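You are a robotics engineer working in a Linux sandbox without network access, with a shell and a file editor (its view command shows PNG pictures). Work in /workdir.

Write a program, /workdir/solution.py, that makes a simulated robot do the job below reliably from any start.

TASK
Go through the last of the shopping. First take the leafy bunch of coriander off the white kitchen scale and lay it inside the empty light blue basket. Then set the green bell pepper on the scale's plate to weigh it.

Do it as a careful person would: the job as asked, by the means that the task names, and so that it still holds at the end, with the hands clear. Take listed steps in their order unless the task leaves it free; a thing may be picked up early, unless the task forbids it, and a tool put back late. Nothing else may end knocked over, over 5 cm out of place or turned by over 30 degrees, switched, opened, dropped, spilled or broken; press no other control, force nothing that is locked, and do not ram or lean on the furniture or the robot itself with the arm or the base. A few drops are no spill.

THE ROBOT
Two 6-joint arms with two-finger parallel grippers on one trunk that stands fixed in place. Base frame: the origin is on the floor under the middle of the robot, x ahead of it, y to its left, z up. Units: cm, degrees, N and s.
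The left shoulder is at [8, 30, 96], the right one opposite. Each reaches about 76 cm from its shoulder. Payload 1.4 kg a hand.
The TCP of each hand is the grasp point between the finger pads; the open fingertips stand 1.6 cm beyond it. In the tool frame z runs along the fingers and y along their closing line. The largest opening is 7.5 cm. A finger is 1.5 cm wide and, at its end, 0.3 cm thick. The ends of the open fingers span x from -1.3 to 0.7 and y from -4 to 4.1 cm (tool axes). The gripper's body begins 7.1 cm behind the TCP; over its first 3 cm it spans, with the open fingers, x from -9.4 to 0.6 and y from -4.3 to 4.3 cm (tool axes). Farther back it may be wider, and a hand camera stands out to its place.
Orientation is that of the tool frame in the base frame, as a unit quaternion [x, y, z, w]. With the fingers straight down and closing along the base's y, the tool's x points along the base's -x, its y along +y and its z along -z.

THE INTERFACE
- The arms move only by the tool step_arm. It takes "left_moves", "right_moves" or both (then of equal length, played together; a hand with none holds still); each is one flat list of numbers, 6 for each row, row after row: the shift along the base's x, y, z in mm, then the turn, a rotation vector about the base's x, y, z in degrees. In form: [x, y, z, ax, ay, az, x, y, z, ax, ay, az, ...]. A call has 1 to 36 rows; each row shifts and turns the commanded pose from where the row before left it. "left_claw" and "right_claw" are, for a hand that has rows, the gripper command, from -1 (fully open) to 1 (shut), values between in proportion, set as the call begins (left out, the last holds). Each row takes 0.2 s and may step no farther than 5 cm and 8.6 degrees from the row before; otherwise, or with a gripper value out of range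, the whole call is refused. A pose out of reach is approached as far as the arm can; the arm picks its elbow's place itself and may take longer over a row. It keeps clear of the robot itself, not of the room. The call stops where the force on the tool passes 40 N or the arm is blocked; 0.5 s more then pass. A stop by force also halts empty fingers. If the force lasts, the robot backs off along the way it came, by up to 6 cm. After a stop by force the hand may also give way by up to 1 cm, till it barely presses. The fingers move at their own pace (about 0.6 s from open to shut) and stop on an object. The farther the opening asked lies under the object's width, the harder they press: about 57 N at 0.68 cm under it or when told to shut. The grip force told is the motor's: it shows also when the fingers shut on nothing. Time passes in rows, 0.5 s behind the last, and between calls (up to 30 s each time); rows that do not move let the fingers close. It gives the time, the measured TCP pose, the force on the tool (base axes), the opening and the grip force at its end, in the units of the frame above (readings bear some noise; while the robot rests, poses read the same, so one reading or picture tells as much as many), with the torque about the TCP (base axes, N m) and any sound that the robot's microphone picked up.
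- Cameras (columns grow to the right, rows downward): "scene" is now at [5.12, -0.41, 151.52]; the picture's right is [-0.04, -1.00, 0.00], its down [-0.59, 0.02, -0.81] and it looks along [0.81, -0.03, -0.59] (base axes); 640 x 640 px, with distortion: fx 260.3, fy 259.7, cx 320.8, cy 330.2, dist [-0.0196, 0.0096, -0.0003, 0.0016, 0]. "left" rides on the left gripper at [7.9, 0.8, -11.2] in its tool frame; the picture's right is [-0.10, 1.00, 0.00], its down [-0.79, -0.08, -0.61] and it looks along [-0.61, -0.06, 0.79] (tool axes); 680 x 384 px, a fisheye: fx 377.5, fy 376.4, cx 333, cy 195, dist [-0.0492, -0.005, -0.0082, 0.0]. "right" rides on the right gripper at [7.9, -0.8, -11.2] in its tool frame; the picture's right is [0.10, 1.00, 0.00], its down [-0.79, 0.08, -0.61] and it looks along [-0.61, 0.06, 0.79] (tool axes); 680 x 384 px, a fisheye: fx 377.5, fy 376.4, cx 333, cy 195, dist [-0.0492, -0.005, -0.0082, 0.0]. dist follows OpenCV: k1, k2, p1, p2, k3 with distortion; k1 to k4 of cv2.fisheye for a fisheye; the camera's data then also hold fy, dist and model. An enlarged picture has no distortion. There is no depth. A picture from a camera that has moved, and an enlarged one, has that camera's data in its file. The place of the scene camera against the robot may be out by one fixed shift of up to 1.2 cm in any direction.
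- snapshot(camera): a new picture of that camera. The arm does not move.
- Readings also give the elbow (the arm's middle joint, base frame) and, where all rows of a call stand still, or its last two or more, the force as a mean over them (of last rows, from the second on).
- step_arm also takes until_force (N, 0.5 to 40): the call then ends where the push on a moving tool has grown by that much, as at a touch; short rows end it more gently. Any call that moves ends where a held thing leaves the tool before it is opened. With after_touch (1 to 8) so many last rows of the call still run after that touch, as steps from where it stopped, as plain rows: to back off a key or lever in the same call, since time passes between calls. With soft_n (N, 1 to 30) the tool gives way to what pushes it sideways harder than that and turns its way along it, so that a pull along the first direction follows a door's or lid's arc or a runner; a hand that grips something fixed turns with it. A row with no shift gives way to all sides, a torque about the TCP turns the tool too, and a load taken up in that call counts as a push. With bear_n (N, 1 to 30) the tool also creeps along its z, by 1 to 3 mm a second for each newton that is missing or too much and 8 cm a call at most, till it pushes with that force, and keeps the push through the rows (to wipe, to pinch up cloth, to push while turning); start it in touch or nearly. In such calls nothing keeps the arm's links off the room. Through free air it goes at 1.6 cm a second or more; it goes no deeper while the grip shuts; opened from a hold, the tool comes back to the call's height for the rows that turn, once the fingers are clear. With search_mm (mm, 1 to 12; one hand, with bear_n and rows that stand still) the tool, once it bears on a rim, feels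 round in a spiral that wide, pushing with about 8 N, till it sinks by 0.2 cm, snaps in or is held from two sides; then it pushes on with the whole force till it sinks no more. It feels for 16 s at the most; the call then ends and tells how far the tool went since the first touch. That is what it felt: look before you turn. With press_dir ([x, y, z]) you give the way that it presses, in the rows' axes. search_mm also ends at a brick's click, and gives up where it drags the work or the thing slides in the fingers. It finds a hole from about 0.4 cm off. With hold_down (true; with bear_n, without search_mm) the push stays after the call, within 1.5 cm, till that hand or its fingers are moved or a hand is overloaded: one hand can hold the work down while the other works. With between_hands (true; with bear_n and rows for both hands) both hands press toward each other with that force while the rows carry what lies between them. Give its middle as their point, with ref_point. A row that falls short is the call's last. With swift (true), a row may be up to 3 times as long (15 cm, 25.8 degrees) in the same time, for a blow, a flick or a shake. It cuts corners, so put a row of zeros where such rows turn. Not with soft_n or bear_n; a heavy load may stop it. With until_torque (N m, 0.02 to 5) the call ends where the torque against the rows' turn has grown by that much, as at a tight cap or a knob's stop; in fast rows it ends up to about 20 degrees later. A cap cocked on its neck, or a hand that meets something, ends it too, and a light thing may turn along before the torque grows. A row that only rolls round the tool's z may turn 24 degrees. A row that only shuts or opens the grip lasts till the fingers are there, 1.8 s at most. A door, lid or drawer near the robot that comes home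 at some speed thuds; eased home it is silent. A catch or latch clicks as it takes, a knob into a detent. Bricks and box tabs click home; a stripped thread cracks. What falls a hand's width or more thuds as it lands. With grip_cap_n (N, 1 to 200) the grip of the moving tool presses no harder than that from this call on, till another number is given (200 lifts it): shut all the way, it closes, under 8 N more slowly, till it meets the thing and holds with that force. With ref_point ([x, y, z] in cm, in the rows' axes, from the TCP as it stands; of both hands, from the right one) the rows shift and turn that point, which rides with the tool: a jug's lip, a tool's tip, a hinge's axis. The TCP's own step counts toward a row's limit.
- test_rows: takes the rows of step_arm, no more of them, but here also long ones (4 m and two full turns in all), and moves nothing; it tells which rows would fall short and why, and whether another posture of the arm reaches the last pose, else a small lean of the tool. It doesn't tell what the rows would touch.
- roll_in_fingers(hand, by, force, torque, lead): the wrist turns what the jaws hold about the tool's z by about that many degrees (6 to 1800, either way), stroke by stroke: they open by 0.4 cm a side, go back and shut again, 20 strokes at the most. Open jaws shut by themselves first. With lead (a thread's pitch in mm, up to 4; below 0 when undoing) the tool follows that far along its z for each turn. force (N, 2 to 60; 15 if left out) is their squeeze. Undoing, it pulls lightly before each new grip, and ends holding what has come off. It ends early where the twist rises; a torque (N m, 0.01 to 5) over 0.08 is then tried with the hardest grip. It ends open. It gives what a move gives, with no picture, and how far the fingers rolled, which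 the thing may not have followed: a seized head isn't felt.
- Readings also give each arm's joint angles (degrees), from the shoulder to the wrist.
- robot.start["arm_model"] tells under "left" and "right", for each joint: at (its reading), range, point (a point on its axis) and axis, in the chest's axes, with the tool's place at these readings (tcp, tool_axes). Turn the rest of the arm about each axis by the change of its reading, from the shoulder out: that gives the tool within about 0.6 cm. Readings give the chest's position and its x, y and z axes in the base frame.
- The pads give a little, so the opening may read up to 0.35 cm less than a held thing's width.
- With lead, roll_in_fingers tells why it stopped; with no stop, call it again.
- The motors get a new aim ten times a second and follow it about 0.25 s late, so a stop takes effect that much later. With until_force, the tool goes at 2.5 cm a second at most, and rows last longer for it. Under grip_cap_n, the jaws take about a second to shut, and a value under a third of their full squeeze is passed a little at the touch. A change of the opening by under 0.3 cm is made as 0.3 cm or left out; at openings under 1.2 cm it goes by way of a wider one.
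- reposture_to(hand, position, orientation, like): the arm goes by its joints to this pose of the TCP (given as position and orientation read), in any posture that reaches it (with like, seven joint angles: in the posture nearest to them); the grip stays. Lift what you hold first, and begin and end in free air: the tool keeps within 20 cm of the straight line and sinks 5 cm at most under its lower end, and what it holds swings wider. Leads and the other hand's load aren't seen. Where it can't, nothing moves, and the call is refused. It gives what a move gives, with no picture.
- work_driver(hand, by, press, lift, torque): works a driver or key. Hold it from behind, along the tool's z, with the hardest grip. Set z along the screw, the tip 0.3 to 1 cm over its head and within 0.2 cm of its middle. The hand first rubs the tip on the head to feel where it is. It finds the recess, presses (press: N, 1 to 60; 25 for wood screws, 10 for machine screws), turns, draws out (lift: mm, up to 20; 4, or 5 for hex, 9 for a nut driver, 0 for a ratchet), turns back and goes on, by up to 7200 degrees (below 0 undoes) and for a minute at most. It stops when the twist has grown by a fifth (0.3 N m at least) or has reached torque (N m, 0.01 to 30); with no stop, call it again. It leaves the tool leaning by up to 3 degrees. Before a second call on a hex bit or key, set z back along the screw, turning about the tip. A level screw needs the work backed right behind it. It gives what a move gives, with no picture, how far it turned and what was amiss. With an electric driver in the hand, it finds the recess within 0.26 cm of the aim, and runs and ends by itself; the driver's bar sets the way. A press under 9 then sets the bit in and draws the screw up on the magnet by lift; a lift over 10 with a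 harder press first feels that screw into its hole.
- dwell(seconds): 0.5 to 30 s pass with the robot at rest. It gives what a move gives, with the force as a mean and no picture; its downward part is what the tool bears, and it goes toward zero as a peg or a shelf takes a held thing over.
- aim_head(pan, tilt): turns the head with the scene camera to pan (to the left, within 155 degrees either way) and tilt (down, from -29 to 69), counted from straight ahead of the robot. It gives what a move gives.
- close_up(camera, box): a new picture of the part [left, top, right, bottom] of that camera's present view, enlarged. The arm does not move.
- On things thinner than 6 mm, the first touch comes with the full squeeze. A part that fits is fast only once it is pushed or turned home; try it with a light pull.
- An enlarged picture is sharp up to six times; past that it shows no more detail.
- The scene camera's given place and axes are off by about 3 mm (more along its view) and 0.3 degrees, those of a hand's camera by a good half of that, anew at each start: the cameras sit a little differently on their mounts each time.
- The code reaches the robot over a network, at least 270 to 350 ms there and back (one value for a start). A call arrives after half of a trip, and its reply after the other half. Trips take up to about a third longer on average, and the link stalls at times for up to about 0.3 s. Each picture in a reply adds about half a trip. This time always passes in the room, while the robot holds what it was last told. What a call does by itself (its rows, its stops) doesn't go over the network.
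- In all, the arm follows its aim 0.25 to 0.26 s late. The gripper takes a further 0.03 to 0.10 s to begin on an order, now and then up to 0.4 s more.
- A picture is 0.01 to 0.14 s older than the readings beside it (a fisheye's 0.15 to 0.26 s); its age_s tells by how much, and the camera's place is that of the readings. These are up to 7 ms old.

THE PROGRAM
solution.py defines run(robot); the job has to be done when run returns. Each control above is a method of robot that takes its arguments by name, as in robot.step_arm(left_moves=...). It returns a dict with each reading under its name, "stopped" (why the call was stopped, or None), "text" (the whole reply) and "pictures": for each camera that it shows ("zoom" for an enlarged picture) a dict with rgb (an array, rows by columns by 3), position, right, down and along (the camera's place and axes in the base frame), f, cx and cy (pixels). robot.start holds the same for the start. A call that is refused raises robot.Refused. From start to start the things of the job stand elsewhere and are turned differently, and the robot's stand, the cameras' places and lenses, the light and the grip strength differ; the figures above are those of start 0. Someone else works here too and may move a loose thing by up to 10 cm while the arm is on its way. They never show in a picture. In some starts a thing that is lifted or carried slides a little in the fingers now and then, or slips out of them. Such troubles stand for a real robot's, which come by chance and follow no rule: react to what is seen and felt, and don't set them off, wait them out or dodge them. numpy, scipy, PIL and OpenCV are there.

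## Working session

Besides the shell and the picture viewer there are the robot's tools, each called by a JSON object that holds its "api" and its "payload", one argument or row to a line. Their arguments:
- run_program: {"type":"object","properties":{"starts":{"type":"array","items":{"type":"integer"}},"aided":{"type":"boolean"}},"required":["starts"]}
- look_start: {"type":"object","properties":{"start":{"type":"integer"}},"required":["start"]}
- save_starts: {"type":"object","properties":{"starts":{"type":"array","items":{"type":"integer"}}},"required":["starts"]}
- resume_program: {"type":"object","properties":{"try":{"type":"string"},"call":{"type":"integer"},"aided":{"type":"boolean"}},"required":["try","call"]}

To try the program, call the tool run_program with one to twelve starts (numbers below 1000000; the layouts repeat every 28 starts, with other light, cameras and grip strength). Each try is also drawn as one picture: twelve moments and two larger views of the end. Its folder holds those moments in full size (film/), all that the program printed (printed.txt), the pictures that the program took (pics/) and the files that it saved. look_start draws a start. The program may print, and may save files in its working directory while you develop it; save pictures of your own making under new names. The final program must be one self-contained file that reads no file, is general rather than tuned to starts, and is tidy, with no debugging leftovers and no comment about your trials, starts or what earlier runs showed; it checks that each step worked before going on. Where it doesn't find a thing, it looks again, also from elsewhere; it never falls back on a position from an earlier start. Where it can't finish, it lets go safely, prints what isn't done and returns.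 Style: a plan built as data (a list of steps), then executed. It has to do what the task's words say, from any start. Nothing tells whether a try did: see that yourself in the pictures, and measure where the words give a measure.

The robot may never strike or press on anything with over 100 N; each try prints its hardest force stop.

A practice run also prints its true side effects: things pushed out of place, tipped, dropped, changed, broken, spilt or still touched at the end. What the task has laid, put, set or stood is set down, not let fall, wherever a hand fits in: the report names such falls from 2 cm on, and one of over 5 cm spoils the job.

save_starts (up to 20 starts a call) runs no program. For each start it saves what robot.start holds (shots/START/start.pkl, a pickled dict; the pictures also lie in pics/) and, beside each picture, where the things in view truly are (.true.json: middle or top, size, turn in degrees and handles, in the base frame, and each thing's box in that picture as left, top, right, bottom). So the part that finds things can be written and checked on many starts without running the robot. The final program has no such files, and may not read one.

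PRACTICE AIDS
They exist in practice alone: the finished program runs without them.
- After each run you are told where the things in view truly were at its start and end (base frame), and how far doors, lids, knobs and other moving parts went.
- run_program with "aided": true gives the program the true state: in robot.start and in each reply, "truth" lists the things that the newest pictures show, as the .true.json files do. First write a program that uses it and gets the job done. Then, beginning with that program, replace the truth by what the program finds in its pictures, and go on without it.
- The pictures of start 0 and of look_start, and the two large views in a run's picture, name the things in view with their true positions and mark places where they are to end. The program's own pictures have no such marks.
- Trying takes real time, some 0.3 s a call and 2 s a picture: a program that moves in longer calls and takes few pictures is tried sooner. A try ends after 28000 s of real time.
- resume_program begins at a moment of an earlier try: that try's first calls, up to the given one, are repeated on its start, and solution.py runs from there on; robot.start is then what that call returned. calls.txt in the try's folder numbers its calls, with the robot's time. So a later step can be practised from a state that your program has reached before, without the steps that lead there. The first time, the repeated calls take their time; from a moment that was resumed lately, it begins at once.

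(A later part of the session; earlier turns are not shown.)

```bash
cd /workdir && cat src/f_robot.py
```

```text
# ---------------------------------------------------------------- moving and looking

class Arm:
    """One arm: its latest reading, the posture that it aims at (its soft joints lag behind), and what it holds."""

    def __init__(self, robot, hand):
        self.robot, self.hand, self.reading = robot, hand, robot.start
        self.park = np.array([55.0 * HANDS[hand], -15, 85, 70, 0, 0])
        self.aim = self.posture
        self.kind = self.grip = None

    @property
    def pose(self):
        return (np.array(self.reading[f"{self.hand}_position"], float),
                Rotation.from_quat(self.reading[f"{self.hand}_orientation"]).as_matrix())

    @property
    def posture(self):
        return posture_of(self.hand, self.pose)[0]

    @property
    def gap(self):
        return float(self.reading[f"{self.hand}_finger_gap"])

    @property
    def held(self):
        return Thing.held(self.kind, self.pose, self.grip)

    def balls(self):
        return arm_balls(self.hand, self.posture, self.gap)

    def load(self):
        """Balls that cover what the hand holds, in the tool frame."""
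        if not self.kind:
            return np.zeros((0, 4))
        return np.c_[spread(self.grip, self.kind.balls[:, :3]), self.kind.balls[:, 3]]

    def step(self, rows, **options):
        """Run rows; a stop, or fingers that have shut on nothing, is a setback."""
        try:
            self.reading = self.robot.step_arm(**{f"{self.hand}_moves": np.ravel(rows).tolist()}, **options)
        except self.robot.Refused as refusal:
            self.aim = self.posture
            raise Setback(f"the {self.hand} arm refused a move ({refusal})") from refusal
        if self.reading["stopped"]:
            self.aim = self.posture
        if self.kind and self.gap < 0.25 * self.kind.width:
            name, self.kind = self.kind.name, None
            raise Setback(f"the {name} is not in the {self.hand} hand")
        if self.reading["stopped"]:
            raise Setback(f"the {self.hand} arm stopped ({self.reading['stopped']})")

    def move(self, postures, pace=3.0):
        """Move through postures at up to pace cm a row, easing in and out."""
        def rows_of(way):
            positions, rotations = pose_of(self.hand, way)
            turns = Rotation.from_matrix(rotations[1:] @ np.swapaxes(rotations[:-1], -1, -2))
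            return np.c_[10 * np.diff(positions, axis=0), np.degrees(turns.as_rotvec())]

        way = np.vstack([self.aim, postures])
        way = resample(way, np.arange(len(way)), np.linspace(0, len(way) - 1, 600))
        rows = rows_of(way)
        effort = np.r_[0, np.cumsum(np.maximum(length(rows[:, :3]) / 10, length(rows[:, 3:]) / 2.2) / pace + 1e-9)]
        count = int(np.ceil(effort[-1]))
        way = resample(way, effort, effort[-1] * np.r_[0, np.arange(0.5, count), count] / count)
        for first in range(0, len(way) - 1, 36):
            stretch = way[first:first + 37]
            self.aim = stretch[-1]
            self.step(rows_of(stretch))
            miss = length(self.pose[0] - pose_of(self.hand, self.aim)[0])
            if miss > 3:
                self.aim = self.posture
            if miss > 6:
                raise Setback(f"the {self.hand} arm fell short of its aim")

    def line_to(self, pose):
        """Postures along the straight way to a pose."""
        position, rotation = self.pose
        twist = Rotation.from_matrix(pose[1] @ rotation.T).as_rotvec()
        return np.array([nearest_posture(self.hand, (position + k * (pose[0] - position),
                                                     Rotation.from_rotvec(k * twist).as_matrix() @ rotation))
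                         for k in np.linspace(0, 1, 13)[1:]])

    def settle(self, pose, pace=1.0):
        """Slide to a pose and make up for what the joints' friction holds back."""
        self.move(self.line_to(pose), pace)
        goal = self.aim
        for _ in range(3):
            if length(self.pose[0] - pose_of(self.hand, goal)[0]) > 0.25:
                self.move([np.clip(self.aim + goal - self.posture, LOWEST - 2, HIGHEST + 2)], pace)

    def touch_down(self):
        """Sink until the hand or its load bears lightly on what is below."""
        lag = self.aim - self.posture
        for _ in range(8):
            height = self.pose[0][2]
            self.step(np.zeros((12, 6)), bear_n=2, press_dir=[0, 0, -1])
            self.aim = self.posture + lag
            if height - self.pose[0][2] < 2.5:
                return

    def back_off(self, room):
        self.move(self.line_to(standing_off(room, self.hand, self.pose, self.gap, STANDOFF)), 1.0)

    def open(self, gap):
        self.kind = None
        self.step(np.zeros((2, 6)), **{f"{self.hand}_claw": float(np.clip(1 - 2 * gap / OPEN, -1, 1))})

    def shut(self, kind, grip):
        """Shut the fingers on a thing; the order is given twice, since a jolt on closing halts them."""
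        order = {f"{self.hand}_claw": 1.0, "grip_cap_n": kind.squeeze}
        with suppress(Setback):
            self.step(np.zeros((6, 6)), **order)
        self.kind, self.grip = kind, grip
        self.step(np.zeros((4, 6)), **order)


def joined(*balls):
    return tuple(np.concatenate(part) for part in zip(*balls))


class Eyes:
    """The head camera and the hands' cameras."""

    def __init__(self, robot, arms):
        self.robot, self.arms = robot, arms
        self.lens = robot.start["pictures"]["scene"]

    def blockers(self, kind):
        """Balls that cover both arms and what they hold, other than the kind of thing looked for."""
        arms = self.arms.values()
        return joined(*(arm.balls() for arm in arms), *(arm.held.balls() for arm in arms if arm.kind not in (None, kind)))

    def wide(self, pan, tilt):
        self.robot.aim_head(pan=pan, tilt=tilt)
        return View(self.robot.snapshot(camera="scene")["pictures"]["scene"], self.blockers(None), 1.5)

    def close(self, point, size, kind=None):
        """An enlarged picture of so many cm round a point."""
        distance = np.hypot(*point[:2]) - np.hypot(*self.lens["position"][:2])
        height = self.lens["position"][2] - point[2]
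        self.robot.aim_head(pan=float(np.degrees(np.arctan2(point[1], point[0]))),
                            tilt=float(min(np.degrees(np.arctan2(height, distance)), 68)))
        half = size / 2 * self.lens["f"] / np.hypot(distance, height)
        box = [int(self.lens[axis] + side * half) for side in (-1, 1) for axis in ("cx", "cy")]
        return View(self.robot.close_up(camera="scene", box=box)["pictures"]["zoom"], self.blockers(kind), 1.5)

    def hand_view(self, arm):
        """A picture from a hand's camera, once the arm has come to rest."""
        arm.reading = self.robot.dwell(seconds=0.6)
        (centres, radii), other = arm.balls(), self.arms[OTHER[arm.hand]].balls()
        blockers = joined((centres[IN_SIGHT], radii[IN_SIGHT]), (other[0], other[1] + 0.7))
        return View(self.robot.snapshot(camera=arm.hand)["pictures"][arm.hand], blockers, 0.3)

    def survey(self, wanted):
        """Find the things afresh; the head turns on until the scale, the basket and the wanted thing are found."""
        room, misfits = Room(), {}
        for pan, tilt in ((0, 48), (-30, 44), (30, 44), (0, 36)):
            view = self.wide(pan, tilt)
            if SCALE not in room.things:
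                room = room.having(find_scale(view, np.array([57, 5, COUNTER]), (24, 45)))
            for _, point in blue_patches(view):
                if BASKET not in room.things:
                    room = room.having(find_basket(self.close(point, 56)))
            for point in green_spots(view):
                if len(misfits) < 2 and all(room.things[kind].distance(point) > 2 for kind in misfits):
                    for thing, misfit in find_greens(self.close(point, 34), room, point):
                        if misfit < misfits.get(thing.kind, np.inf):
                            room, misfits[thing.kind] = room.having(thing), misfit
            if all(kind in room.things for kind in (SCALE, BASKET, wanted)):
                break
        return room

    def glance(self, room, kind):
        """Where the head camera now sees a thing that the arms may partly hide; None if it cannot tell."""
        thing = room.things[kind]
        if kind is SCALE:
            return find_scale(self.close(thing.centre, 56), thing.centre, (12, 12), thing.yaw + np.arange(-80, 81, 4))
        if kind is BASKET:
            return refind(self.close(thing.centre + 7 * Z, 60), room, thing, (4, 4, 0.01, 20, 0.01), 12)
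        view = self.close(thing.centre, 40)
        return next((seen for seen, _ in find_greens(view, room, thing.centre)
                     if seen.kind is kind and view.shows(seen.outline()).all()), None)

    def peer(self, arm, room, thing, doubt=1.0):
        """Where a hand's camera sees a thing that should be about here; None if it isn't.

        Doubt is below 1 for a thing that this hand has just seen; such a thing may pass out of its view.
        """
        view, aloft = self.hand_view(arm), thing.centre[2] > room.ground(thing.centre) + thing.kind.height + 2
        leeway = (1.3, 1.3, 1.3, 3, 3) if aloft else (1.3, 1.3, 0.8, thing.kind.sway, 0.5)
        seen = refind(view, room, thing, doubt * np.array(leeway), 4)
        return seen or (thing if doubt < 1 and view.shows(thing.outline()).mean() < 0.15 else None)

    def peer_at_load(self, arm):
        """Where a hand's camera sees what that hand holds."""
        held, sway = arm.held, arm.kind.sway
        return refind(self.hand_view(arm), Room(), held, (0.6, 0.6, 0.6, sway, sway), 4, held.local(arm.pose[0])[0])

    def sight_load(self, room, arm):
        """Where the head camera sees what a hand holds, which is not quite where the joints' readings put it."""
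        held, sway = arm.held, arm.kind.sway
        return refind(self.close(held.centre, 40, held.kind), room, held, (1.5, 1.5, 0.7, sway, sway), 4)
```

```bash
cd /workdir && cat src/g_job.py
```

```text
# ---------------------------------------------------------------- the job

ATTEMPTS = 8


def displaced(before, after):
    """By how many cm a thing is seen to have moved, counting its turn at a hand's width from its middle."""
    return length(after.centre - before.centre) + 6 * abs(np.radians(wrapped(after.yaw - before.yaw, 180)))


class Job:
    def __init__(self, robot):
        self.arms = {hand: Arm(robot, hand) for hand in HANDS}
        self.eyes = Eyes(robot, self.arms)
        self.room = Room()
        self.tried = []       # the picks so far
        self.laid = {}        # for each kind that was let go at its site: whether the hand's camera saw it lie there
        self.overviews = 0    # how often a hand's camera has searched; each time it aims a little elsewhere

    def clear_view(self):
        """Raise both hands straight up, with the fingers drawn in, and swing them aside."""
        for arm in self.arms.values():
            arm.open(1.5)
            position, rotation = arm.pose
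            arm.move(arm.line_to((np.r_[position[:2], max(position[2], COUNTER + CLEAR_HEIGHT + 6)], rotation)), 1.5)
            arm.move([arm.park])

    def way(self, arm, room, posture):
        """Postures that lead an arm to a posture; the basket counts as taller, since the arm may sag."""
        room = replace(room.lacking(arm.kind), arm=self.arms[OTHER[arm.hand]].balls())
        if BASKET in room.things:
            room = room.having(replace(room.things[BASKET], centre=room.things[BASKET].centre + SAG * Z))
        headroom = arm.kind.headroom if arm.kind else CLEAR_HEIGHT
        return plan_way(room, arm.hand, arm.posture, posture, arm.gap, arm.load(), headroom)

    def approach(self, arm, room, pose):
        """Move to a pose: straight if that way is clear, else over what lies between."""
        line = arm.line_to(pose)
        clear = way_clearance(room, arm.hand, line, arm.gap, arm.load())[0].min(-1)
        is_clear = clear.min() > min(2, clear[0] - 0.3, clear[-1] - 0.3)
        arm.move(line if is_clear else self.way(arm, room, line[-1]), 1.5)

    def withdraw(self, arm):
        arm.move(self.way(arm, self.room, arm.park))

    def clear_hands(self):
        """After a setback, feel whether a hand still holds its thing, and take an empty one away."""
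        for arm in self.arms.values():
            if arm.kind:
                with suppress(Setback):
                    arm.shut(arm.kind, arm.grip)
            if not arm.kind and np.abs(arm.aim - arm.park).max() > 10:
                arm.back_off(self.room)
                self.withdraw(arm)

    def look_round(self, kind):
        """Find the scale, the basket and a thing; what the head camera misses, a hand's camera looks for."""
        before, self.room = self.room.things.get(kind), self.eyes.survey(SCALE if self.laid.get(kind) else kind)
        for needed in (SCALE, BASKET):
            if needed not in self.room.things:
                raise Setback(f"the {needed.name} is not to be seen")
        for point in [thing.centre for thing in (before, self.room.things[BASKET], self.room.things[SCALE]) if thing]:
            if kind in self.room.things or self.laid.get(kind):
                return
            arm = self.arms["left" if point[1] > 0 else "right"]
            self.overviews += 1
            target = point + turn(Z, 140 * self.overviews) @ (3 * X)
            arm.open(OPEN)
            arm.move(self.way(arm, self.room, overview_posture(self.room, arm.hand, target)))
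            matches = find_greens(self.eyes.hand_view(arm), self.room, np.r_[point[:2], COUNTER])
            self.room = self.room.having(next((thing for thing, _ in matches if thing.kind is kind), None))
            self.withdraw(arm)
        if kind is CORIANDER and kind not in self.room.things:
            view = self.eyes.close(self.room.things[BASKET].centre + 7 * Z, 56)
            self.room = self.room.having(find_perched(view, self.room))
        if kind not in self.room.things:
            raise Setback(f"the {kind.name} is not to be seen")

    def has_moved(self, kind):
        seen = self.eyes.glance(self.room, kind)
        if seen is None or displaced(self.room.things[kind], seen) < 2:
            return False
        self.room = self.room.having(seen)
        return True

    def take(self, arm, kind, facing, chosen, stray):
        """Come near a thing, look at it ever closer and grip it, unless it strays by so many cm."""
        other = self.arms[OTHER[arm.hand]]
        room, chosen = replace(self.room, arm=other.balls()), np.array(chosen)
        pose = pick_pose(room, room.things[kind], facing, *chosen)[0]
        arm.open(OPEN)
        arm.move(self.way(arm, room, look_posture(room, arm.hand, room.things[kind], pose[1])))
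        if not other.kind and self.has_moved(kind):
            raise Setback(f"the {kind.name} has been moved")
        ranges = chosen[:, None] + np.outer([5, 6, 5, 0.4], [-1, 1])
        for doubt, standoff in ((1, STANDOFF), (0.6, 3), (0.35, 0)):
            seen = self.eyes.peer(arm, room, room.things[kind], doubt)
            if seen is None or length((seen.centre - room.things[kind].centre)[:2]) > stray:
                raise Setback(f"the {kind.name} is not where it was")
            room = room.aligned(seen)
            values = search(lambda *v: pick_cost(room, arm.hand, seen, facing, *v)[0]
                            + 9 * grip_cost(*(np.stack(v, -1) - chosen).T), ranges, count=700)[1]
            pose, grip, _ = pick_pose(room, seen, facing, *values)
            goal = standing_off(room.lacking(kind), arm.hand, pose, OPEN, standoff)
            if standoff == STANDOFF:
                self.approach(arm, room.lacking(kind), goal)
            else:
                arm.settle(goal)
        arm.shut(kind, (grip[0] + (pose[0] - arm.pose[0]) @ pose[1] * (X + Z), grip[1]))

    def check_grip(self, arm):
        """See how far the thing has slid and swung between the finger pads."""
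        (position, rotation), seen = arm.pose, self.eyes.peer_at_load(arm)
        if seen:
            swing = Rotation.from_matrix(rotation.T @ seen.pose[1] @ arm.grip[1].T).as_rotvec(degrees=True)[1]
            arm.grip = (seen.centre - position) @ rotation * (X + Z), turn(Y, swing) @ arm.grip[1]

    def pick_up(self, kind, site):
        hand, facing, values = choose_grip(self.room, kind, site, self.tried)
        self.tried.append((kind, hand, facing))
        arm = self.arms[hand]
        self.take(arm, kind, facing, values, 1.5 + sum(pick[0] is kind for pick in self.tried))
        self.laid.pop(kind, None)
        arm.move(arm.line_to((arm.pose[0] + 3 * Z, arm.pose[1])), 1.0)
        self.check_grip(arm)
        return arm

    def pass_on(self, giver, pose, facing, values):
        """Hold the thing out, take it with the other hand and let go of it; returns the other arm."""
        kind, taker = giver.kind, self.arms[OTHER[giver.hand]]
        giver.move(self.way(giver, self.room, nearest_posture(giver.hand, pose)), 2.0)
        giver.settle(pose)
        self.check_grip(giver)
        self.room = self.room.having(giver.held)
        try:
            self.take(taker, kind, facing, values, 6)
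        except Setback:
            taker.open(OPEN)
            raise
        giver.open(OPEN)
        giver.back_off(replace(self.room.lacking(kind), arm=taker.balls()))
        self.withdraw(giver)
        self.check_grip(taker)
        return taker

    def deliver(self, arm, site):
        """Carry the held thing, with one hand or both, to over its site, see that this is still there, and lay it."""
        kind = arm.kind
        for _ in range(4):
            cost, values, pose = choose_laying(self.room, arm.hand, kind, arm.grip, site)
            meeting = choose_meeting(self.room, arm.hand, kind, arm.grip, site, cost)
            if meeting:
                arm = self.pass_on(arm, *meeting)
                cost, values, pose = choose_laying(self.room, arm.hand, kind, arm.grip, site)
            way = self.way(arm, self.room, nearest_posture(arm.hand, (pose[0] + 2 * Z, pose[1])))
            heights = way_clearance(self.room, arm.hand, way, arm.gap, arm.load())[1].min(-1)
            brink = np.flatnonzero(heights > min(heights.max(), kind.headroom) - 2)[-1]
            arm.move(way[:brink + 1], 2.0)
            self.check_grip(arm)
            if not self.has_moved(BASKET if site is in_basket else SCALE):
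                break
        # The hand may be elsewhere than read, or the thing elsewhere in the hand: each takes half the blame.
        seen, rotation = self.eyes.sight_load(self.room, arm) or arm.held, arm.pose[1]
        arm.grip = arm.grip[0] + (seen.centre - arm.held.centre) @ rotation / 2, rotation.T @ seen.pose[1]
        self.lay(arm, self.room.having(seen).aligned(arm.held), site, values)

    def lay(self, arm, room, site, near=None):
        """Lower the held thing till it bears on its site, let go, and see where it lies."""
        position, rotation = choose_laying(room, arm.hand, arm.kind, arm.grip, site, near)[2]
        arm.move(self.way(arm, room, nearest_posture(arm.hand, (position + 2.5 * Z, rotation))), 1.5)
        arm.settle((position + 1.5 * Z, rotation))
        arm.touch_down()
        if arm.pose[0][2] > position[2] + 4:
            raise Setback(f"something keeps the {arm.kind.name} from going down")
        laid = replace(arm.held, pitch=0.0)
        self.room, self.laid[laid.kind] = room.having(laid), False
        arm.open(arm.gap + LET_GO)
        arm.back_off(room.lacking(laid.kind))
        seen = self.eyes.peer(arm, room, laid)
        self.room, self.laid[laid.kind] = room.having(seen or laid), bool(seen and lies_at(room, seen, site))
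        self.withdraw(arm)

    def is_done(self, kind, site, choosy):
        """Look afresh whether a thing lies at its site. While choosy, one that merely fell there doesn't count."""
        self.look_round(kind)
        thing = self.room.things.get(kind)
        return not thing or lies_at(self.room, thing, site) and (kind in self.laid or not choosy)

    def bring(self, kind, site):
        """Bring a thing to a site, in as many attempts as it takes until it is seen to lie there."""
        for left in range(ATTEMPTS, -1, -1):
            try:
                self.clear_hands()
                holder = next((arm for arm in self.arms.values() if arm.kind), None)
                if not holder and self.is_done(kind, site, choosy=left > ATTEMPTS // 2):
                    return
                if left:
                    self.deliver(holder or self.pick_up(kind, site), site)
            except Setback as setback:
                print(f"Setback: {setback}.")
        raise Setback(f"no success in {ATTEMPTS} attempts")

    def give_up(self):
        """Set down what a hand still holds, on the scale or else right below, and take the hands away."""
        for arm in self.arms.values():
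            with suppress(Setback):
                if arm.kind and SCALE in self.room.things:
                    self.lay(arm, self.room, on_plate)
            with suppress(Setback):
                if arm.kind:
                    arm.touch_down()
                    arm.open(arm.gap + LET_GO)
        with suppress(Setback):
            self.clear_hands()


PLAN = [
    ("raise the hands out of the head camera's way", Job.clear_view, ()),
    ("lay the coriander in the basket", Job.bring, (CORIANDER, in_basket)),
    ("set the pepper on the scale's plate", Job.bring, (PEPPER, on_plate)),
]


def run(robot):
    job = Job(robot)
    for number, (name, action, arguments) in enumerate(PLAN):
        try:
            action(job, *arguments)
        except (Setback, robot.Refused) as trouble:
            job.give_up()
            print(f"Stopped: {trouble}. Not done: {'; '.join(step[0] for step in PLAN[number:])}.")
            return
        print(f"Done: {name}.")
```

```bash
cd /workdir && cat src/a_head.py src/b_arm.py src/c_things.py
```

```text
"""Lay the coriander from the kitchen scale in the light blue basket, then set the pepper on the scale.

The head camera finds the things by colour and known shape, a search over arm postures picks a
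grip that suits both the pick and the place, and the hand's camera guides the last centimetres.
Units are cm, degrees and N in the base frame; a pose is a pair (position, rotation matrix).
"""
from contextlib import suppress
from dataclasses import dataclass, field, replace

import cv2
import numpy as np
from scipy.optimize import least_squares, minimize
from scipy.spatial.transform import Rotation

X, Y, Z = np.eye(3)


class Setback(Exception):
    """An attempt went wrong in a way that a fresh look and another attempt may mend."""


def turn(axis, degrees):
    """Rotation matrices about one unit axis, for one angle or an array of angles."""
    k = np.cross(np.eye(3), axis)
    a = np.radians(degrees)[..., None, None]
    return np.eye(3) + np.sin(a) * k + (1 - np.cos(a)) * (k @ k)


def apply(rotation, vector):
    return (rotation @ np.asarray(vector, float)[..., None])[..., 0]


def spread(pose, points):
    """Points given in the frame of a pose (or of many poses), in the base frame."""
    return pose[0][..., None, :] + points @ np.swapaxes(pose[1], -1, -2)


def over(value, limit):
    return np.maximum(value - limit, 0)


def length(vector):
    return np.sqrt((vector * vector).sum(-1))


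def unit(vector):
    return vector / length(vector)[..., None]


def wrapped(degrees, period=360):
    return (degrees + period / 2) % period - period / 2


def resample(values, along, at):
    """Rows of values, which lie at the distances along, interpolated at other distances."""
    return np.stack([np.interp(at, along, column) for column in values.T], -1)


# ---------------------------------------------------------------- the robot's arms

HANDS = {"left": 1, "right": -1}
OTHER = {"left": "right", "right": "left"}
UPPER_ARM, FOREARM, FOREARM_KINK, WRIST = 26.4, 25.22, 13.76, 7.4
WRIST_TO_TCP = np.array([4.4, 0, 16.63])
CAMERA, CAMERA_AXIS = np.array([7.9, 0, -11.2]), np.array([-0.61, 0, 0.79])
OPEN = 7.5
SAG = 2.5     # by how much a hand may be lower than it is read
DOWN = turn(Y, 180)
# A posture is (swing, shoulder, elbow, wrist pitch, wrist yaw, roll). A straighter elbow would sway.
LOWEST = np.array([-100, -40, 35, -80, -70, -113])
HIGHEST = np.array([100, 95, 155, 85, 70, 113])

# Balls (x, y, z, radius) that cover a finger, from its inner face out, and the rest of the hand.
FINGER = np.array([
    [0.25, 0.2, 1.35, 0.25], [-0.85, 0.2, 1.35, 0.25], [0.2, 0.45, 0, 0.5], [-1.9, 0.45, 0, 0.5],
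    [-0.1, 0.8, -2, 0.85], [-3.4, 0.8, -2, 0.8], [-0.5, 1.2, -4, 1.2], [-3, 1.2, -4, 1.2],
    [-5.6, 1.1, -4.2, 1.1], [-0.6, 2.2, -6.3, 1.3], [-3.2, 2.2, -6.3, 1.3], [-5.8, 2.2, -6.4, 1.3],
    [-8.3, 2.3, -6.5, 1.3]])
PALM = np.array([[x, y, -8.2, 1.3] for x in (-8.3, -4.4, -0.5) for y in (-3.2, 0, 3.2)])
HOUSING = np.array([
    [-4.4, 0, -11.5, 3.1], [-4.4, 0, -14.5, 3.1], [-4.4, 0, -17.5, 3.5], [-8, 1, -10.8, 1.7],
    [-8, -1, -10.8, 1.7], [0, 0, -12.5, 0.7], [1.8, 0, -12.4, 0.7], [3.6, 0, -12.4, 0.8], [5.4, 0, -12.3, 0.8],
    [8.6, 0.8, -12.2, 1.6], [8.6, -0.8, -12.2, 1.6]])
TIPS = slice(0, 8)
IN_SIGHT = slice(0, 2 * len(FINGER) + len(PALM))
HAND = slice(0, IN_SIGHT.stop + len(HOUSING))


def arm_root(hand):
    return np.array([6.0, 30.0 * HANDS[hand], 96.0])


def arm_frame(hand, posture):
    """The tool's pose and the joints (shoulder, elbow, wrist, wrist motor) for postures."""
    swing, shoulder, elbow, pitch, yaw, roll = np.moveaxis(np.asarray(posture, float), -1, 0)
    plane = turn(Z, swing)
    wrist = plane @ turn(Y, shoulder + elbow + pitch - 180)
    joints = [arm_root(hand) + 2 * plane[..., 0]]
    joints.append(joints[-1] + UPPER_ARM * (plane @ turn(Y, shoulder))[..., 2])
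    joints.append(joints[-1] + FOREARM * (plane @ turn(Y, shoulder + elbow - FOREARM_KINK))[..., 2])
    centre = joints[-1] - WRIST * wrist[..., 2]
    rotation = wrist @ turn(X, yaw) @ DOWN @ turn(Z, roll)
    return (centre + rotation @ WRIST_TO_TCP, rotation), joints + [centre + 4.5 * wrist[..., 0]]


def pose_of(hand, posture):
    return arm_frame(hand, posture)[0]


def posture_of(hand, pose):
    """The posture for tool poses, and how many cm the arm could still stretch (below 0: out of reach)."""
    position, rotation = pose
    centre = position - rotation @ WRIST_TO_TCP - arm_root(hand)
    swing = np.degrees(np.arctan2(centre[..., 1], centre[..., 0]))
    tool = turn(Z, -swing) @ rotation
    tilt = np.arctan2(tool[..., 0, 2], -tool[..., 2, 2])
    yaw = np.arcsin(np.clip(tool[..., 1, 2], -1, 1))
    unrolled = np.stack([-np.cos(tilt), 0 * tilt, -np.sin(tilt)], -1)
    roll = np.arctan2(-(unrolled * tool[..., 1]).sum(-1), (unrolled * tool[..., 0]).sum(-1))
    out = length(centre[..., :2]) - 2 - WRIST * np.sin(tilt)
    up = centre[..., 2] + WRIST * np.cos(tilt)
    span = np.hypot(out, up)
    bend = np.arccos(np.clip((span ** 2 - UPPER_ARM ** 2 - FOREARM ** 2) / (2 * UPPER_ARM * FOREARM), -1, 1))
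    shoulder = np.arctan2(out, up) - np.arctan2(FOREARM * np.sin(bend), UPPER_ARM + FOREARM * np.cos(bend))
    elbow = bend + np.radians(FOREARM_KINK)
    angles = np.degrees(np.stack([shoulder, elbow, np.pi - tilt - shoulder - elbow, yaw, roll], -1))
    return np.concatenate([swing[..., None], angles], -1), UPPER_ARM + FOREARM - span


def beyond_limits(posture, spare=0.0):
    return over(posture, HIGHEST - spare) + over(-posture, -LOWEST - spare)


def nearest_posture(hand, pose):
    """The posture that reaches the pose's position with the tool leaning outward no more than it must."""
    position, rotation = pose
    outward = (position - arm_root(hand)) * [1, 1, 0]
    leans = np.arange(0, 70, 0.5)
    postures, slack = posture_of(hand, (position, turn(np.cross(outward, Z) / length(outward), leans) @ rotation))
    cost = beyond_limits(postures).sum(-1) + 10 * over(0, slack) + 0.01 * leans
    return np.clip(postures[np.argmin(cost)], LOWEST, HIGHEST)


def hand_balls(gap):
    """Balls that cover a hand, in the tool frame, the fingertips first."""
    finger = FINGER + [0, gap / 2, 0, 0]
    fingers = np.stack([finger, finger * [1, -1, 1, 1]], 1).reshape(-1, 4)
    return np.vstack([fingers, PALM, HOUSING])


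def arm_balls(hand, posture, gap):
    """Centres and radii of balls that cover the hand and its arm."""
    pose, (shoulder, elbow, wrist, motor) = arm_frame(hand, posture)
    balls = hand_balls(gap)
    links = ([motor] + [wrist + (elbow - wrist) * k / 5 for k in range(6)]
             + [elbow + (shoulder - elbow) * k / 4 for k in range(1, 5)])
    radii = np.r_[balls[:, 3], 3.8, 5, np.full(len(links) - 2, 4.5)]
    return np.concatenate([spread(pose, balls[:, :3]), np.stack(links, -2)], -2), radii


# ---------------------------------------------------------------- the things

COUNTER, COUNTER_FRONT = 86.0, 25.0
CLUTTER_HEIGHT, CLUTTER_GAP = 15.0, 6.5     # other things may stand this high, from this far beside the job's things
SCALE_HEIGHT, BASKET_HEIGHT, BASKET_FLOOR = 1.8, 13.0, 0.4
BASKET_HALF = np.array([10.8, 6.9])
SCALE_HALF = np.array([11.0, 8.5])
PLATE_MIDDLE = np.array([1.8, 0, SCALE_HEIGHT])
TARE_BUTTON = np.array([-8.6, -5.5, SCALE_HEIGHT])


def rings(*sections):
    """Points on circles round the x axis, each given as (x, radius)."""
    a = np.linspace(0, 2 * np.pi, 16, endpoint=False)
    return np.vstack([np.c_[np.full(len(a), x), r * np.cos(a), r * np.sin(a)] for x, r in sections])


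def rounded_rectangle(half_length, half_width, radius, z):
    a = np.radians(np.arange(7.5, 360, 15))
    corners = np.sign(np.c_[np.cos(a), np.sin(a)]) * [half_length - radius, half_width - radius]
    return np.c_[corners + radius * np.c_[np.cos(a), np.sin(a)], np.full(len(a), z)]


def rectangle_distance(points, half_length, half_width, radius=0.0):
    """Signed distance in x and y to a rounded rectangle, below 0 inside."""
    u, v = np.abs(points[..., 0]) - half_length + radius, np.abs(points[..., 1]) - half_width + radius
    return np.hypot(over(u, 0), over(v, 0)) + np.minimum(np.maximum(u, v), 0) - radius


def outside_wall(points):
    """How far points in the basket's frame lie outside its slanting wall; below 0 inside."""
    rise = np.clip(points[..., 2] / BASKET_HEIGHT, 0, 1)
    return rectangle_distance(points, 10.95 + 2 * rise, 7.05 + 1.9 * rise, 1.8 + 1.3 * rise)


def ball_distance(points, balls):
    """From each point to the nearest of some balls (centres, radii)."""
    centres, radii = balls
    squares = ((points ** 2).sum(-1)[..., None] + (centres ** 2).sum(-1)[..., None, :]
               - 2 * points @ np.swapaxes(centres, -1, -2))
    return (np.sqrt(over(squares, 0)) - radii).min(-1)


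@dataclass(eq=False)
class Kind:
    """What a thing looks like, in its own frame: x runs along it, toward the roots or the stalk."""
    name: str
    outline: np.ndarray            # points whose hull is its coloured part
    balls: np.ndarray = None       # balls (x, y, z, radius) that cover it
    height: float = 0.0            # of its frame over what it lies on
    width: float = 0.0             # between the fingers
    hold: tuple = (0.0, 0.0)       # the stretch along it that may be gripped
    squeeze: float = 0.0
    roll: float = 0.0              # by how much it may be rolled and still lie quiet
    headroom: float = 0.0          # how high it is carried
    sway: float = 3.0              # by how much a close look may correct the way it points


CORIANDER = Kind(
    "coriander", rings((-9.7, 0.9), (-8.3, 1.95), (-5.5, 2.5), (-1.5, 2.5), (0.9, 2.05), (1.7, 0.95)) * [1, 1, 0.57],
    np.array([[-7.9, 0, 0, 1.8], [-5, 0, 0, 1.8], [-2, 0, 0, 1.8], [1, 0, 0, 1.5], [3.5, 0, 0, 1.2],
              [6, 0, 0, 1.3], [8.4, 0, 0, 1.3]]),
    height=1.8, width=4.0, hold=(-6.0, 4.0), squeeze=25, roll=360, headroom=BASKET_HEIGHT + 6, sway=6)
PEPPER = Kind(
    "pepper",
    rings((-4.15, 1.5), (-3.75, 1.85), (-0.9, 2.65), (0.6, 2.7), (1.9, 2.3), (3, 1.5), (4.55, 0.1)) @ turn(Y, 10.5),
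    np.array([[-2.2, 0, 0, 2.3], [-0.4, 0, 0, 2.6], [1.3, 0, 0, 2.6]]),
    height=2.6, width=5.4, hold=(-0.3, 0.8), squeeze=25, roll=10, headroom=5, sway=1.5)
BASKET = Kind(
    "basket", np.vstack([rounded_rectangle(14.7, 10.4, 5, z) for z in (12.1, BASKET_HEIGHT)]
                        + [rounded_rectangle(11.2, 7.3, 1.7, 0.2)]))
SCALE = Kind("scale", np.vstack([rounded_rectangle(*SCALE_HALF, 2, z) for z in (0, SCALE_HEIGHT)]))


@dataclass(eq=False)
class Thing:
    kind: Kind
    centre: np.ndarray
    yaw: float
    pitch: float = 0.0
    roll: float = 0.0

    @classmethod
    def held(cls, kind, pose, grip):
        """The thing that a tool at a pose holds; a grip is the thing's pose in the tool frame."""
        angles = Rotation.from_matrix(pose[1] @ grip[1]).as_euler("ZYX", degrees=True)
        return cls(kind, pose[0] + pose[1] @ grip[0], *angles)

    @property
    def pose(self):
        return self.centre, turn(Z, self.yaw) @ turn(Y, self.pitch) @ turn(X, self.roll)

    def local(self, points):
        return (points - self.centre) @ self.pose[1]

    def point(self, local):
        return self.centre + apply(self.pose[1], local)

    def outline(self):
        return spread(self.pose, self.kind.outline)

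    def balls(self):
        return spread(self.pose, self.kind.balls[:, :3]), self.kind.balls[:, 3]

    def distance(self, points):
        """From points to the thing's surface; of the scale, only the button counts."""
        p = self.local(points)
        if self.kind is BASKET:
            side = outside_wall(p)
            wall = np.hypot(side, over(p[..., 2], BASKET_HEIGHT - 0.2)) - 0.2
            rim = np.hypot(side - 1.3, p[..., 2] - BASKET_HEIGHT + 0.6) - 0.7
            return np.minimum(wall, rim)
        if self.kind is SCALE:
            return length(p - TARE_BUTTON) - 1.5
        ends = self.kind.balls[[0, -1], 0]
        p[..., 0] -= np.clip(p[..., 0], *ends)
        return length(p) - self.kind.balls[:, 3].max()


@dataclass(eq=False)
class Room:
    """What is known of the counter: its height, the things on it, and balls that cover an arm in the way."""
    things: dict = field(default_factory=dict)
    level: float = COUNTER
    arm: tuple = None
    span: tuple = (-30.0, 30.0)     # the stretch of y that the things take up

    def having(self, thing):
        if not thing:
            return self
        sides = np.r_[self.span, thing.outline()[:, 1]]
        return replace(self, things={**self.things, thing.kind: thing}, span=(sides.min(), sides.max()))

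    def lacking(self, kind):
        return replace(self, things={key: thing for key, thing in self.things.items() if key is not kind})

    def aligned(self, seen):
        """The whole room shifted so that one of its things lies where an arm's own senses have it."""
        shift = seen.centre - self.things[seen.kind].centre
        things = {kind: replace(thing, centre=thing.centre + shift) for kind, thing in self.things.items()}
        arm = self.arm and (self.arm[0] + shift, self.arm[1])
        return Room(things, self.level + shift[2], arm, self.span + shift[1]).having(seen)

    def ground(self, points):
        """Height of what lies under points: the counter, the scale or the basket's floor."""
        rise = np.zeros(points.shape[:-1])
        for kind, half, top in ((SCALE, SCALE_HALF + 0.5, SCALE_HEIGHT), (BASKET, BASKET_HALF, BASKET_FLOOR)):
            if kind in self.things:
                rise = np.maximum(rise, top - over(rectangle_distance(self.things[kind].local(points), *half), 0))
        return self.level + rise

    def clearance(self, points):
        """From points to the nearest thing that must not be touched."""
        x, y, z = np.moveaxis(points, -1, 0)
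        beside = np.minimum(y - self.span[0], self.span[1] - y) + CLUTTER_GAP
        gaps = [np.max([beside, z - self.level - CLUTTER_HEIGHT, COUNTER_FRONT - x], 0)]
        gaps += [thing.distance(points) for thing in self.things.values()]
        return np.min(gaps + ([ball_distance(points, self.arm)] if self.arm else []), 0)
```

```bash
cd /workdir && cat src/d_plan.py src/d_way.py; cat t12.py t14.py; ls runs | tail -20
```

```text
# ---------------------------------------------------------------- choosing grips

LET_GO = 1.8                             # by how much the fingers open to let go
STANDOFF = 6.0                           # from how far the hand closes in on a thing, and backs off
CLEAR_HEIGHT = BASKET_HEIGHT + 3         # over this, nothing stands in the way
HANDOVER_COST = 4.0
LAY_RANGES = [(-1, 1), (-1, 1), (-1, 1), (-180, 180), (-20, 20)]
UPRIGHT_LAY_RANGES = LAY_RANGES[:3] + [(-60, 60), (-20, 20)]
MEETING_RANGES = [(-8, 15), (-25, 25), (15, 35), (-200, 200), (-25, 25), (-130, 130), (-130, 130)]


def search(cost, ranges, near=None, count=3000):
    """The least cost within the ranges and its values: random tries, of which ever fewer are improved on."""
    random, step = np.random.default_rng(0), 0.12
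    low, high = np.array(ranges, float).T
    if near is not None:
        low, high = np.clip([near - 0.06 * (high - low), near + 0.06 * (high - low)], low, high)
        count, step = count // 4, 0.3
    best = random.uniform(low, high, (count, len(low)))
    best_cost = cost(*best.T)
    for chains in (48, 24, 12, 6, 3, 1):
        keep = np.argsort(best_cost)[:chains]
        best, best_cost = best[keep], best_cost[keep]
        for _ in range(5):
            shape = (chains, count // 7 // chains + 1, len(low))
            moves = random.normal(size=shape) * (random.random(shape) < 3.5 / len(low))
            moves *= (high - low) * step * np.exp(0.7 * random.normal(size=shape[:2] + (1,)))
            moves[:, 0] = 0
            tries = np.clip(best[:, None] + moves, low, high)
            costs = cost(*tries.reshape(-1, len(low)).T).reshape(shape[:2])
            best, best_cost = tries[np.arange(chains), costs.argmin(1)], costs.min(1)
        step *= 0.65
    return best_cost[0], best[0]


def posture_cost(room, hand, pose, gap):
    """How ill an arm stands at tool poses, near its limits or near things, and the balls that cover it there."""
    posture, slack = posture_of(hand, pose)
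    strain = ((beyond_limits(posture) ** 2).sum(-1) + (over(np.abs(posture[..., 5]), 103) / 8) ** 2
              + (over(posture[..., 3], 80) / 6) ** 2 + (posture[..., 4] / 50) ** 2
              + (over(2.2, slack) / 1.2) ** 2 + 60 * over(0.9, slack))
    centres, radii = arm_balls(hand, posture, gap)
    clear = (room.clearance(centres) - radii).min(-1)
    above = (centres[..., 2] - room.ground(centres) - radii)[..., TIPS.stop:].min(-1)
    nearest = np.minimum(clear, above + 0.5)
    return strain + over(2.8, nearest) ** 2 + 20 * over(1, nearest) + (over(5, clear) / 3) ** 2, (centres, radii)


def sight_cost(room, pose, thing):
    """How nearly other things hide a thing's green part from the cameras of tools at poses."""
    camera = pose[0] + pose[1] @ CAMERA
    ends = spread(thing.pose, np.outer([thing.kind.outline[:, 0].min() + 2, 0], X))
    line = np.concatenate([ends + k * (camera[..., None, :] - ends) for k in np.linspace(0.3, 1, 9)], -2)
    basket = room.things[BASKET]
    on_its_side = np.sign(outside_wall(basket.local(thing.centre))) * outside_wall(basket.local(line))
    in_front = np.maximum(on_its_side, line[..., 2] - room.level - BASKET_HEIGHT)
    return (over(3, np.minimum(in_front, room.lacking(thing.kind).clearance(line))) ** 2).sum(-1) / 2


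def tip_height(room, pose, gap):
    """How high the lower fingertip is over what lies under it."""
    tips = hand_balls(gap)[TIPS]
    centres = spread(pose, tips[:, :3])
    return (centres[..., 2] - tips[:, 3] - room.ground(centres)).min(-1)


def backed_off(pose, distance, slant=1.0):
    """A pose drawn up, and by the slant back along the fingers' own line, square to their closing line."""
    position, rotation = pose
    up = Z - rotation[..., 2, 1, None] * rotation[..., 1]
    return position + distance * unit(up - slant * rotation[..., 2]), rotation


def standing_off(room, hand, pose, gap, distance):
    """A pose backed off at the slant that keeps the arm clearest of things."""
    def merit(slant):
        centres, radii = arm_balls(hand, nearest_posture(hand, backed_off(pose, distance, slant)), gap)
        return min((room.clearance(centres) - radii).min(), 4) + 0.3 * slant

    return backed_off(pose, distance, max((1, 0.6, 0.3, 0, -0.3), key=merit))


def grip_ranges(kind):
    return [(-30, 30), (-65, 65), (-45, 45), kind.hold]


def grip_cost(skew, lean, bank, along):
    return (skew / 15) ** 2 + (lean / 35) ** 2 + (bank / 20) ** 2 + (along / 5) ** 2


def pick_pose(room, thing, facing, skew, lean, bank, along):
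    """The tool's pose to grip a thing, the grip, and by how much the ground keeps the tool back.

    The tool faces either end, leans along the thing, banks round it and is skewed about the vertical;
    the fingers take the skew out as they shut.
    """
    centre, lying = thing.pose
    square = lying @ turn(X, -thing.roll) @ turn(Z, facing) @ turn(X, bank) @ turn(Y, lean) @ DOWN
    rotation, inverse = turn(Z, skew) @ square, np.swapaxes(square, -1, -2)
    offset = np.asarray(along)[..., None] * lying[..., 0]
    lacking = 0.35 - tip_height(room, (centre + offset, rotation), OPEN)
    back = np.maximum(lacking / np.maximum(-rotation[..., 2, 2], 0.2), -0.4)
    position = centre + offset - back[..., None] * rotation[..., 2]
    return (position, rotation), (back[..., None] * Z - apply(inverse, offset), inverse @ lying), back


def pick_cost(room, hand, thing, facing, *values):
    pose, grip, back = pick_pose(room, thing, facing, *values)
    cost = posture_cost(room.lacking(thing.kind), hand, pose, OPEN)[0] + (over(back, 0.4) / 0.4) ** 2
    return cost + sight_cost(room, backed_off(pose, STANDOFF), thing), pose, grip


def in_basket(room, kind, u, v, w):
    """A site gives a spot, a yaw and their cost for u, v and w between -1 and 1."""
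    basket = room.things[BASKET]
    spot, yaw = np.stack([3 * u, 4 * v, 0 * u], -1), 180 * (w > 0) + 70 * (np.abs(w) - 0.5)
    outside = rectangle_distance(spread((spot, turn(Z, yaw)), kind.balls[:, :3]), *BASKET_HALF) + kind.balls[:, 3]
    return basket.point(spot), basket.yaw + yaw, 0.5 * (u ** 2 + v ** 2) + 15 * over(outside, 0).max(-1)


def on_plate(room, kind, u, v, w):
    spot = room.things[SCALE].point(PLATE_MIDDLE + np.stack([2 * u, 2 * v, 0 * u], -1))
    return spot, 200 * w, 4 * (u ** 2 + v ** 2)


def lies_at(room, thing, site):
    """Whether a thing lies where the site wants it."""
    if site is in_basket:
        outline = room.things[BASKET].local(thing.outline())
        return rectangle_distance(outline, *BASKET_HALF).max() < 3.5 and outline[:, 2].mean() < BASKET_HEIGHT - 2
    return np.abs(room.things[SCALE].local(thing.centre) - PLATE_MIDDLE)[:2].max() < 4.5


def lay_cost(room, hand, kind, grip, site, u, v, w, roll, slope):
    """The cost of laying a gripped thing on a site, and the tool's pose to let go at."""
    room = room.lacking(kind)
    spot, yaw, cost = site(room, kind, u, v, w)
    spot[..., 2] = room.ground(spot) + kind.height
    lying = turn(Z, yaw) @ turn(Y, slope) @ turn(X, roll)
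    rotation = lying @ np.swapaxes(grip[1], -1, -2)
    position = spot - apply(rotation, grip[0])
    centres, radii = spread((spot, lying), kind.balls[:, :3]), kind.balls[:, 3]
    fall = np.maximum((room.ground(centres) + radii - centres[..., 2]).max(-1),
                      0.2 - tip_height(room, (position, rotation), kind.width + LET_GO))
    pose = position + fall[..., None] * Z, rotation
    clear = (room.clearance(centres + fall[..., None, None] * Z) - radii).min(-1)
    return (cost + posture_cost(room, hand, pose, kind.width + LET_GO)[0] + (fall / 0.8) ** 2 + 10 * over(fall, 1.6)
            + (roll / kind.roll) ** 2 + (slope / 10) ** 2 + (over(1.2, clear) / 0.5) ** 2), pose


def meeting_cost(room, giver, kind, grip, taking, x, y, z, yaw, pitch, roll, bank):
    """The cost of passing a gripped thing on, high over the scale, and the giving tool's pose."""
    room, taker, (facing, lean, along) = room.lacking(kind), OTHER[giver], taking
    offered = Thing(kind, room.things[SCALE].centre + np.stack([x, y, z], -1), yaw, pitch, roll)
    rotation = offered.pose[1] @ np.swapaxes(grip[1], -1, -2)
    given = offered.centre - apply(rotation, grip[0]), rotation
    taken = pick_pose(room, offered, facing, 0, lean, bank, along)[0]
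    cost, hands = (pitch / 20) ** 2 + ((z - 15) / 15) ** 2 + (over(0, x) / 8) ** 2 + (y / 25) ** 2, []
    for hand, pose in ((giver, given), (taker, taken)):
        for distance in (0, STANDOFF):
            standing, (centres, radii) = posture_cost(room, hand, backed_off(pose, distance), OPEN)
            lowest = (centres[..., 2] - radii)[..., HAND].min(-1)
            cost = cost + (standing + over(room.level + CLEAR_HEIGHT, lowest) ** 2) / 2
            hands.append((centres[..., HAND, :], radii[HAND]))
    apart = [(ball_distance(hands[i][0], hands[k]) - hands[i][1]).min(-1) for i, k in ((0, 2), (1, 2), (0, 3))]
    return cost + over(4.5, np.min(apart, 0)) ** 2, given


def takings(room, hand, kind, site):
    """The two grips (facing, lean, along), near either end, with which a hand would best lay a thing; with costs."""
    options = []
    for facing in (0, 180):
        def laying(lean, along, *values):
            grip = pick_pose(Room(level=-100), Thing(kind, np.zeros(3), 0), facing, 0, lean, 0, along)[1]
            return lay_cost(room, hand, kind, grip, site, *values)[0] + grip_cost(0, lean, 0, along)
        for stretch in ((kind.hold[0], -2.5), (0.5, kind.hold[1])):
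            cost, values = search(laying, [(-45, 45), stretch] + UPRIGHT_LAY_RANGES)
            options.append((cost + HANDOVER_COST, (facing, *values[:2])))
    return sorted(options)[:2]


def choose_grip(room, kind, site, tried=()):
    """The hand, its facing and its grip's values that get a thing to a site best, alone or by passing it on.

    A hand and facing grow dearer with each time that they are listed as tried.
    """
    thing, options = room.things[kind], []

    def consider(hand, onward, ranges):
        for facing in (0, 180):
            def total(*values):
                cost, _, grip = pick_cost(room, hand, thing, facing, *values[:4])
                return cost + grip_cost(*values[:4]) + onward(grip, *values[4:])
            cost, values = search(total, grip_ranges(kind) + ranges)
            options.append((cost + 2 * tried.count((kind, hand, facing)) ** 3, hand, facing, tuple(values[:4])))

    for hand in HANDS:
        consider(hand, lambda grip, *values: lay_cost(room, hand, kind, grip, site, *values)[0], UPRIGHT_LAY_RANGES)
    for hand in HANDS:
        if kind is CORIANDER and min(options)[0] > HANDOVER_COST + 2:
            for later, taking in takings(room, OTHER[hand], kind, site):
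                if later < min(options)[0]:
                    consider(hand, lambda grip, *values: later + meeting_cost(room, hand, kind, grip, taking, *values)[0],
                             MEETING_RANGES)
    return min(options)[1:]


def choose_laying(room, hand, kind, grip, site, near=None):
    """The cost, the values and the tool's pose of the best way to lay a gripped thing."""
    cost, values = search(lambda *v: lay_cost(room, hand, kind, grip, site, *v)[0], LAY_RANGES, near)
    return cost, values, lay_cost(room, hand, kind, grip, site, *values)[1]


def choose_meeting(room, giver, kind, grip, site, limit):
    """The giver's pose and the taker's facing and grip values, if passing a thing on costs less than the limit."""
    best = None
    for later, taking in takings(room, OTHER[giver], kind, site) if kind is CORIANDER and limit > HANDOVER_COST else ():
        cost, values = search(lambda *v: meeting_cost(room, giver, kind, grip, taking, *v)[0], MEETING_RANGES)
        if cost + later < limit:
            limit, (facing, lean, along) = cost + later, taking
            best = meeting_cost(room, giver, kind, grip, taking, *values)[1], facing, (0, lean, values[-1], along)
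    return best

# ---------------------------------------------------------------- choosing ways

def look_posture(room, hand, thing, rotation):
    """A posture, with the tool turned nearly as given, from which the hand's camera sees a thing from afar."""
    middle = thing.point(thing.kind.outline.mean(0))
    outward = unit((middle - arm_root(hand)) * [1, 1, 0])

    def pose(lean, *shift):
        leaning = turn(np.cross(outward, Z), lean) @ rotation
        return middle - apply(leaning, np.stack(shift, -1) + CAMERA + 24 * CAMERA_AXIS), leaning

    def cost(lean, *shift):
        at = pose(lean, *shift)
        low = tip_height(room, at, OPEN)
        return (posture_cost(room, hand, at, OPEN)[0] + sight_cost(room, at, thing) + (lean / 10) ** 2
                + (length(np.stack(shift, -1)) / 3) ** 2 + over(2 * thing.kind.height + 2, low) ** 2)

    return nearest_posture(hand, pose(*search(cost, [(-30, 30), (-8, 8), (-8, 8), (-3, 8)], count=700)[1]))


def overview_posture(room, hand, point):
    """A posture, high over everything, from which the hand's camera looks down at a point as steeply as it can."""
    past_fingers = turn(Y, 6) @ CAMERA_AXIS

    def pose(heading, tilt, roll, distance):
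        rotation = turn(Z, heading) @ turn(Y, tilt) @ DOWN @ turn(Z, roll)
        return np.r_[point[:2], COUNTER] - apply(rotation, CAMERA + np.multiply.outer(distance, past_fingers)), rotation

    def cost(*values):
        at = pose(*values)
        standing, (centres, radii) = posture_cost(room, hand, at, OPEN)
        lowest = (centres[..., 2] - radii)[..., HAND].min(-1)
        return standing + over(COUNTER + CLEAR_HEIGHT + 5, lowest) ** 2 + 20 * (at[1] @ past_fingers)[..., 2]

    return nearest_posture(hand, pose(*search(cost, [(-180, 180), (0, 70), (-180, 180), (30, 45)])[1]))


def way_clearance(room, hand, postures, gap, load):
    """For each ball of the arm and its load (balls in the tool frame): how far from things, how high over the ground."""
    centres, radii = arm_balls(hand, postures, gap)
    centres = np.concatenate([spread(pose_of(hand, postures), load[:, :3]), centres], -2)
    radii = np.r_[load[:, 3], radii]
    above = centres[..., 2] - room.ground(centres) - radii
    return room.clearance(centres) - radii, above[..., :len(load) + HAND.stop]


def plan_way(room, hand, start, goal, gap, load, headroom):
    """Postures from start to goal: a way over the top, pulled taut but pushed away from things and the ground."""
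    count, reach = 36, np.array([0.8, 0.8, 0.6, 0.4, 0.3, 0.25])

    def crowding(postures):
        clear, above = way_clearance(room, hand, postures, gap, load)
        return ((0.02 * over(5.5, clear) ** 4 + 10 * over(2, clear) ** 2).sum(-1) + (over(2, above) ** 2).sum(-1)
                + over(headroom, above.min(-1)) ** 2 / headroom)

    def cost(flat):
        inner = flat.reshape(-1, 6) / reach
        steps = np.diff(np.vstack([start, inner, goal]) * reach, axis=0)
        near = crowding(inner + 0.01 * np.vstack([np.zeros(6), np.diag(1 / reach)])[:, None])
        slope = (near[1:] - near[0]).T / 0.01 + 2 * stiffness * (steps[:-1] - steps[1:])
        return near[0].sum() + stiffness * (steps ** 2).sum(), slope.ravel()

    def even(way, n):
        along = np.r_[0, np.cumsum(length(np.diff(way, axis=0) * reach) + 1e-6)]
        return resample(way, along, np.linspace(0, along[-1], n)), along[-1]

    def raised(posture):
        position, rotation = pose_of(hand, posture)
        rises = np.linspace(0, over(room.level + CLEAR_HEIGHT + 6, position[2]), 5)
        return [nearest_posture(hand, (position + rise * Z, rotation)) for rise in rises]

    way = np.array([start, *raised(start), *raised(goal)[::-1], goal])
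    bounds = np.tile(np.c_[LOWEST * reach, HIGHEST * reach], (count - 2, 1))
    for _ in range(4):
        way, total = even(way, count)
        stiffness = 12 * count / max(total, 20)
        result = minimize(cost, (way[1:-1] * reach).ravel(), jac=True, method="L-BFGS-B", bounds=bounds,
                          options={"maxiter": 25})
        way[1:-1] = result.x.reshape(-1, 6) / reach
    return even(way, 4 * count)[0]

import core as C,glob,json,sys,pickle
from core import *
from layouts import *
from tsee import pic,NONE
np.set_printoptions(precision=1,suppress=True,linewidth=200)
for d in sorted(glob.glob('runs/01[234]_*')):
    i=int(d.split('start')[1])%28
    room=room_from(C,truth(i));true=dict(room.things);room=room.lacking(PEPPER).lacking(CORIANDER)
    fs=sorted(glob.glob(d+'/pics/*.png'));out=[]
    for f in fs:
        if f.endswith(('left.png','right.png')) and not f.split('/')[-1].startswith('000'): break
        if 'zoom' not in f: continue
        v=View(pic(f),NONE,1.5);p=v.on_level(v.size/2,COUNTER+3)[0]
        if v.size[0]/v.pixels_per_cm(p)>45: continue
        for t,m in find_greens(v,room,p):
            e=length((t.centre-true[t.kind].centre)[:2]);y=abs(wrapped(t.yaw-true[t.kind].yaw))
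            out.append('%s%.2f'%(t.kind.name[0],m)+('' if e<2.5 and y<15 else '(BAD %.0f %.0f)'%(e,y)))
    print(d[5:],i,*out,flush=True)
import core as C,glob,sys,time
from core import *
from tsee import pic,NONE
from layouts import *
np.set_printoptions(precision=1,suppress=True,linewidth=200)
run=sys.argv[1];lo,hi=int(sys.argv[2]),int(sys.argv[3])
room=room_from(C,truth(int(run.split('start')[1])%28)).lacking(CORIANDER)
m0=C.match_green
def m(view,room,pixels,guess):
    r=m0(view,room,pixels,guess)
    if r[1]<0.8: print('    ',guess.centre[2].round(1),guess.pitch,'->',r[0].centre,round(r[0].yaw),round(r[0].pitch),'%.2f'%r[1],'gaps',room.things[BASKET].distance(r[0].balls()[0])-r[0].balls()[1])
    return r
C.match_green=m
for f in sorted(glob.glob(f'runs/{run}/pics/*.png')):
    n=int(f.split('/')[-1][:3])
    if not lo<=n<=hi or 'scene' in f: continue
    v=View(pic(f),NONE,1.5);t=time.time();b=find_perched(v,room);print(f.split('/')[-1],b and (b.centre,round(b.yaw),round(b.pitch)),'%.1fs'%(time.time()-t))
020_start49
021_start343
021_start345
021_start347
021_start349
021_start351
021_start352
021_start353
021_start354
022_start347
022_start349
022_start364
022_start368
022_start378
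022_start380
023_start380
023_start392
023_start410
023_start414
023_start418
```

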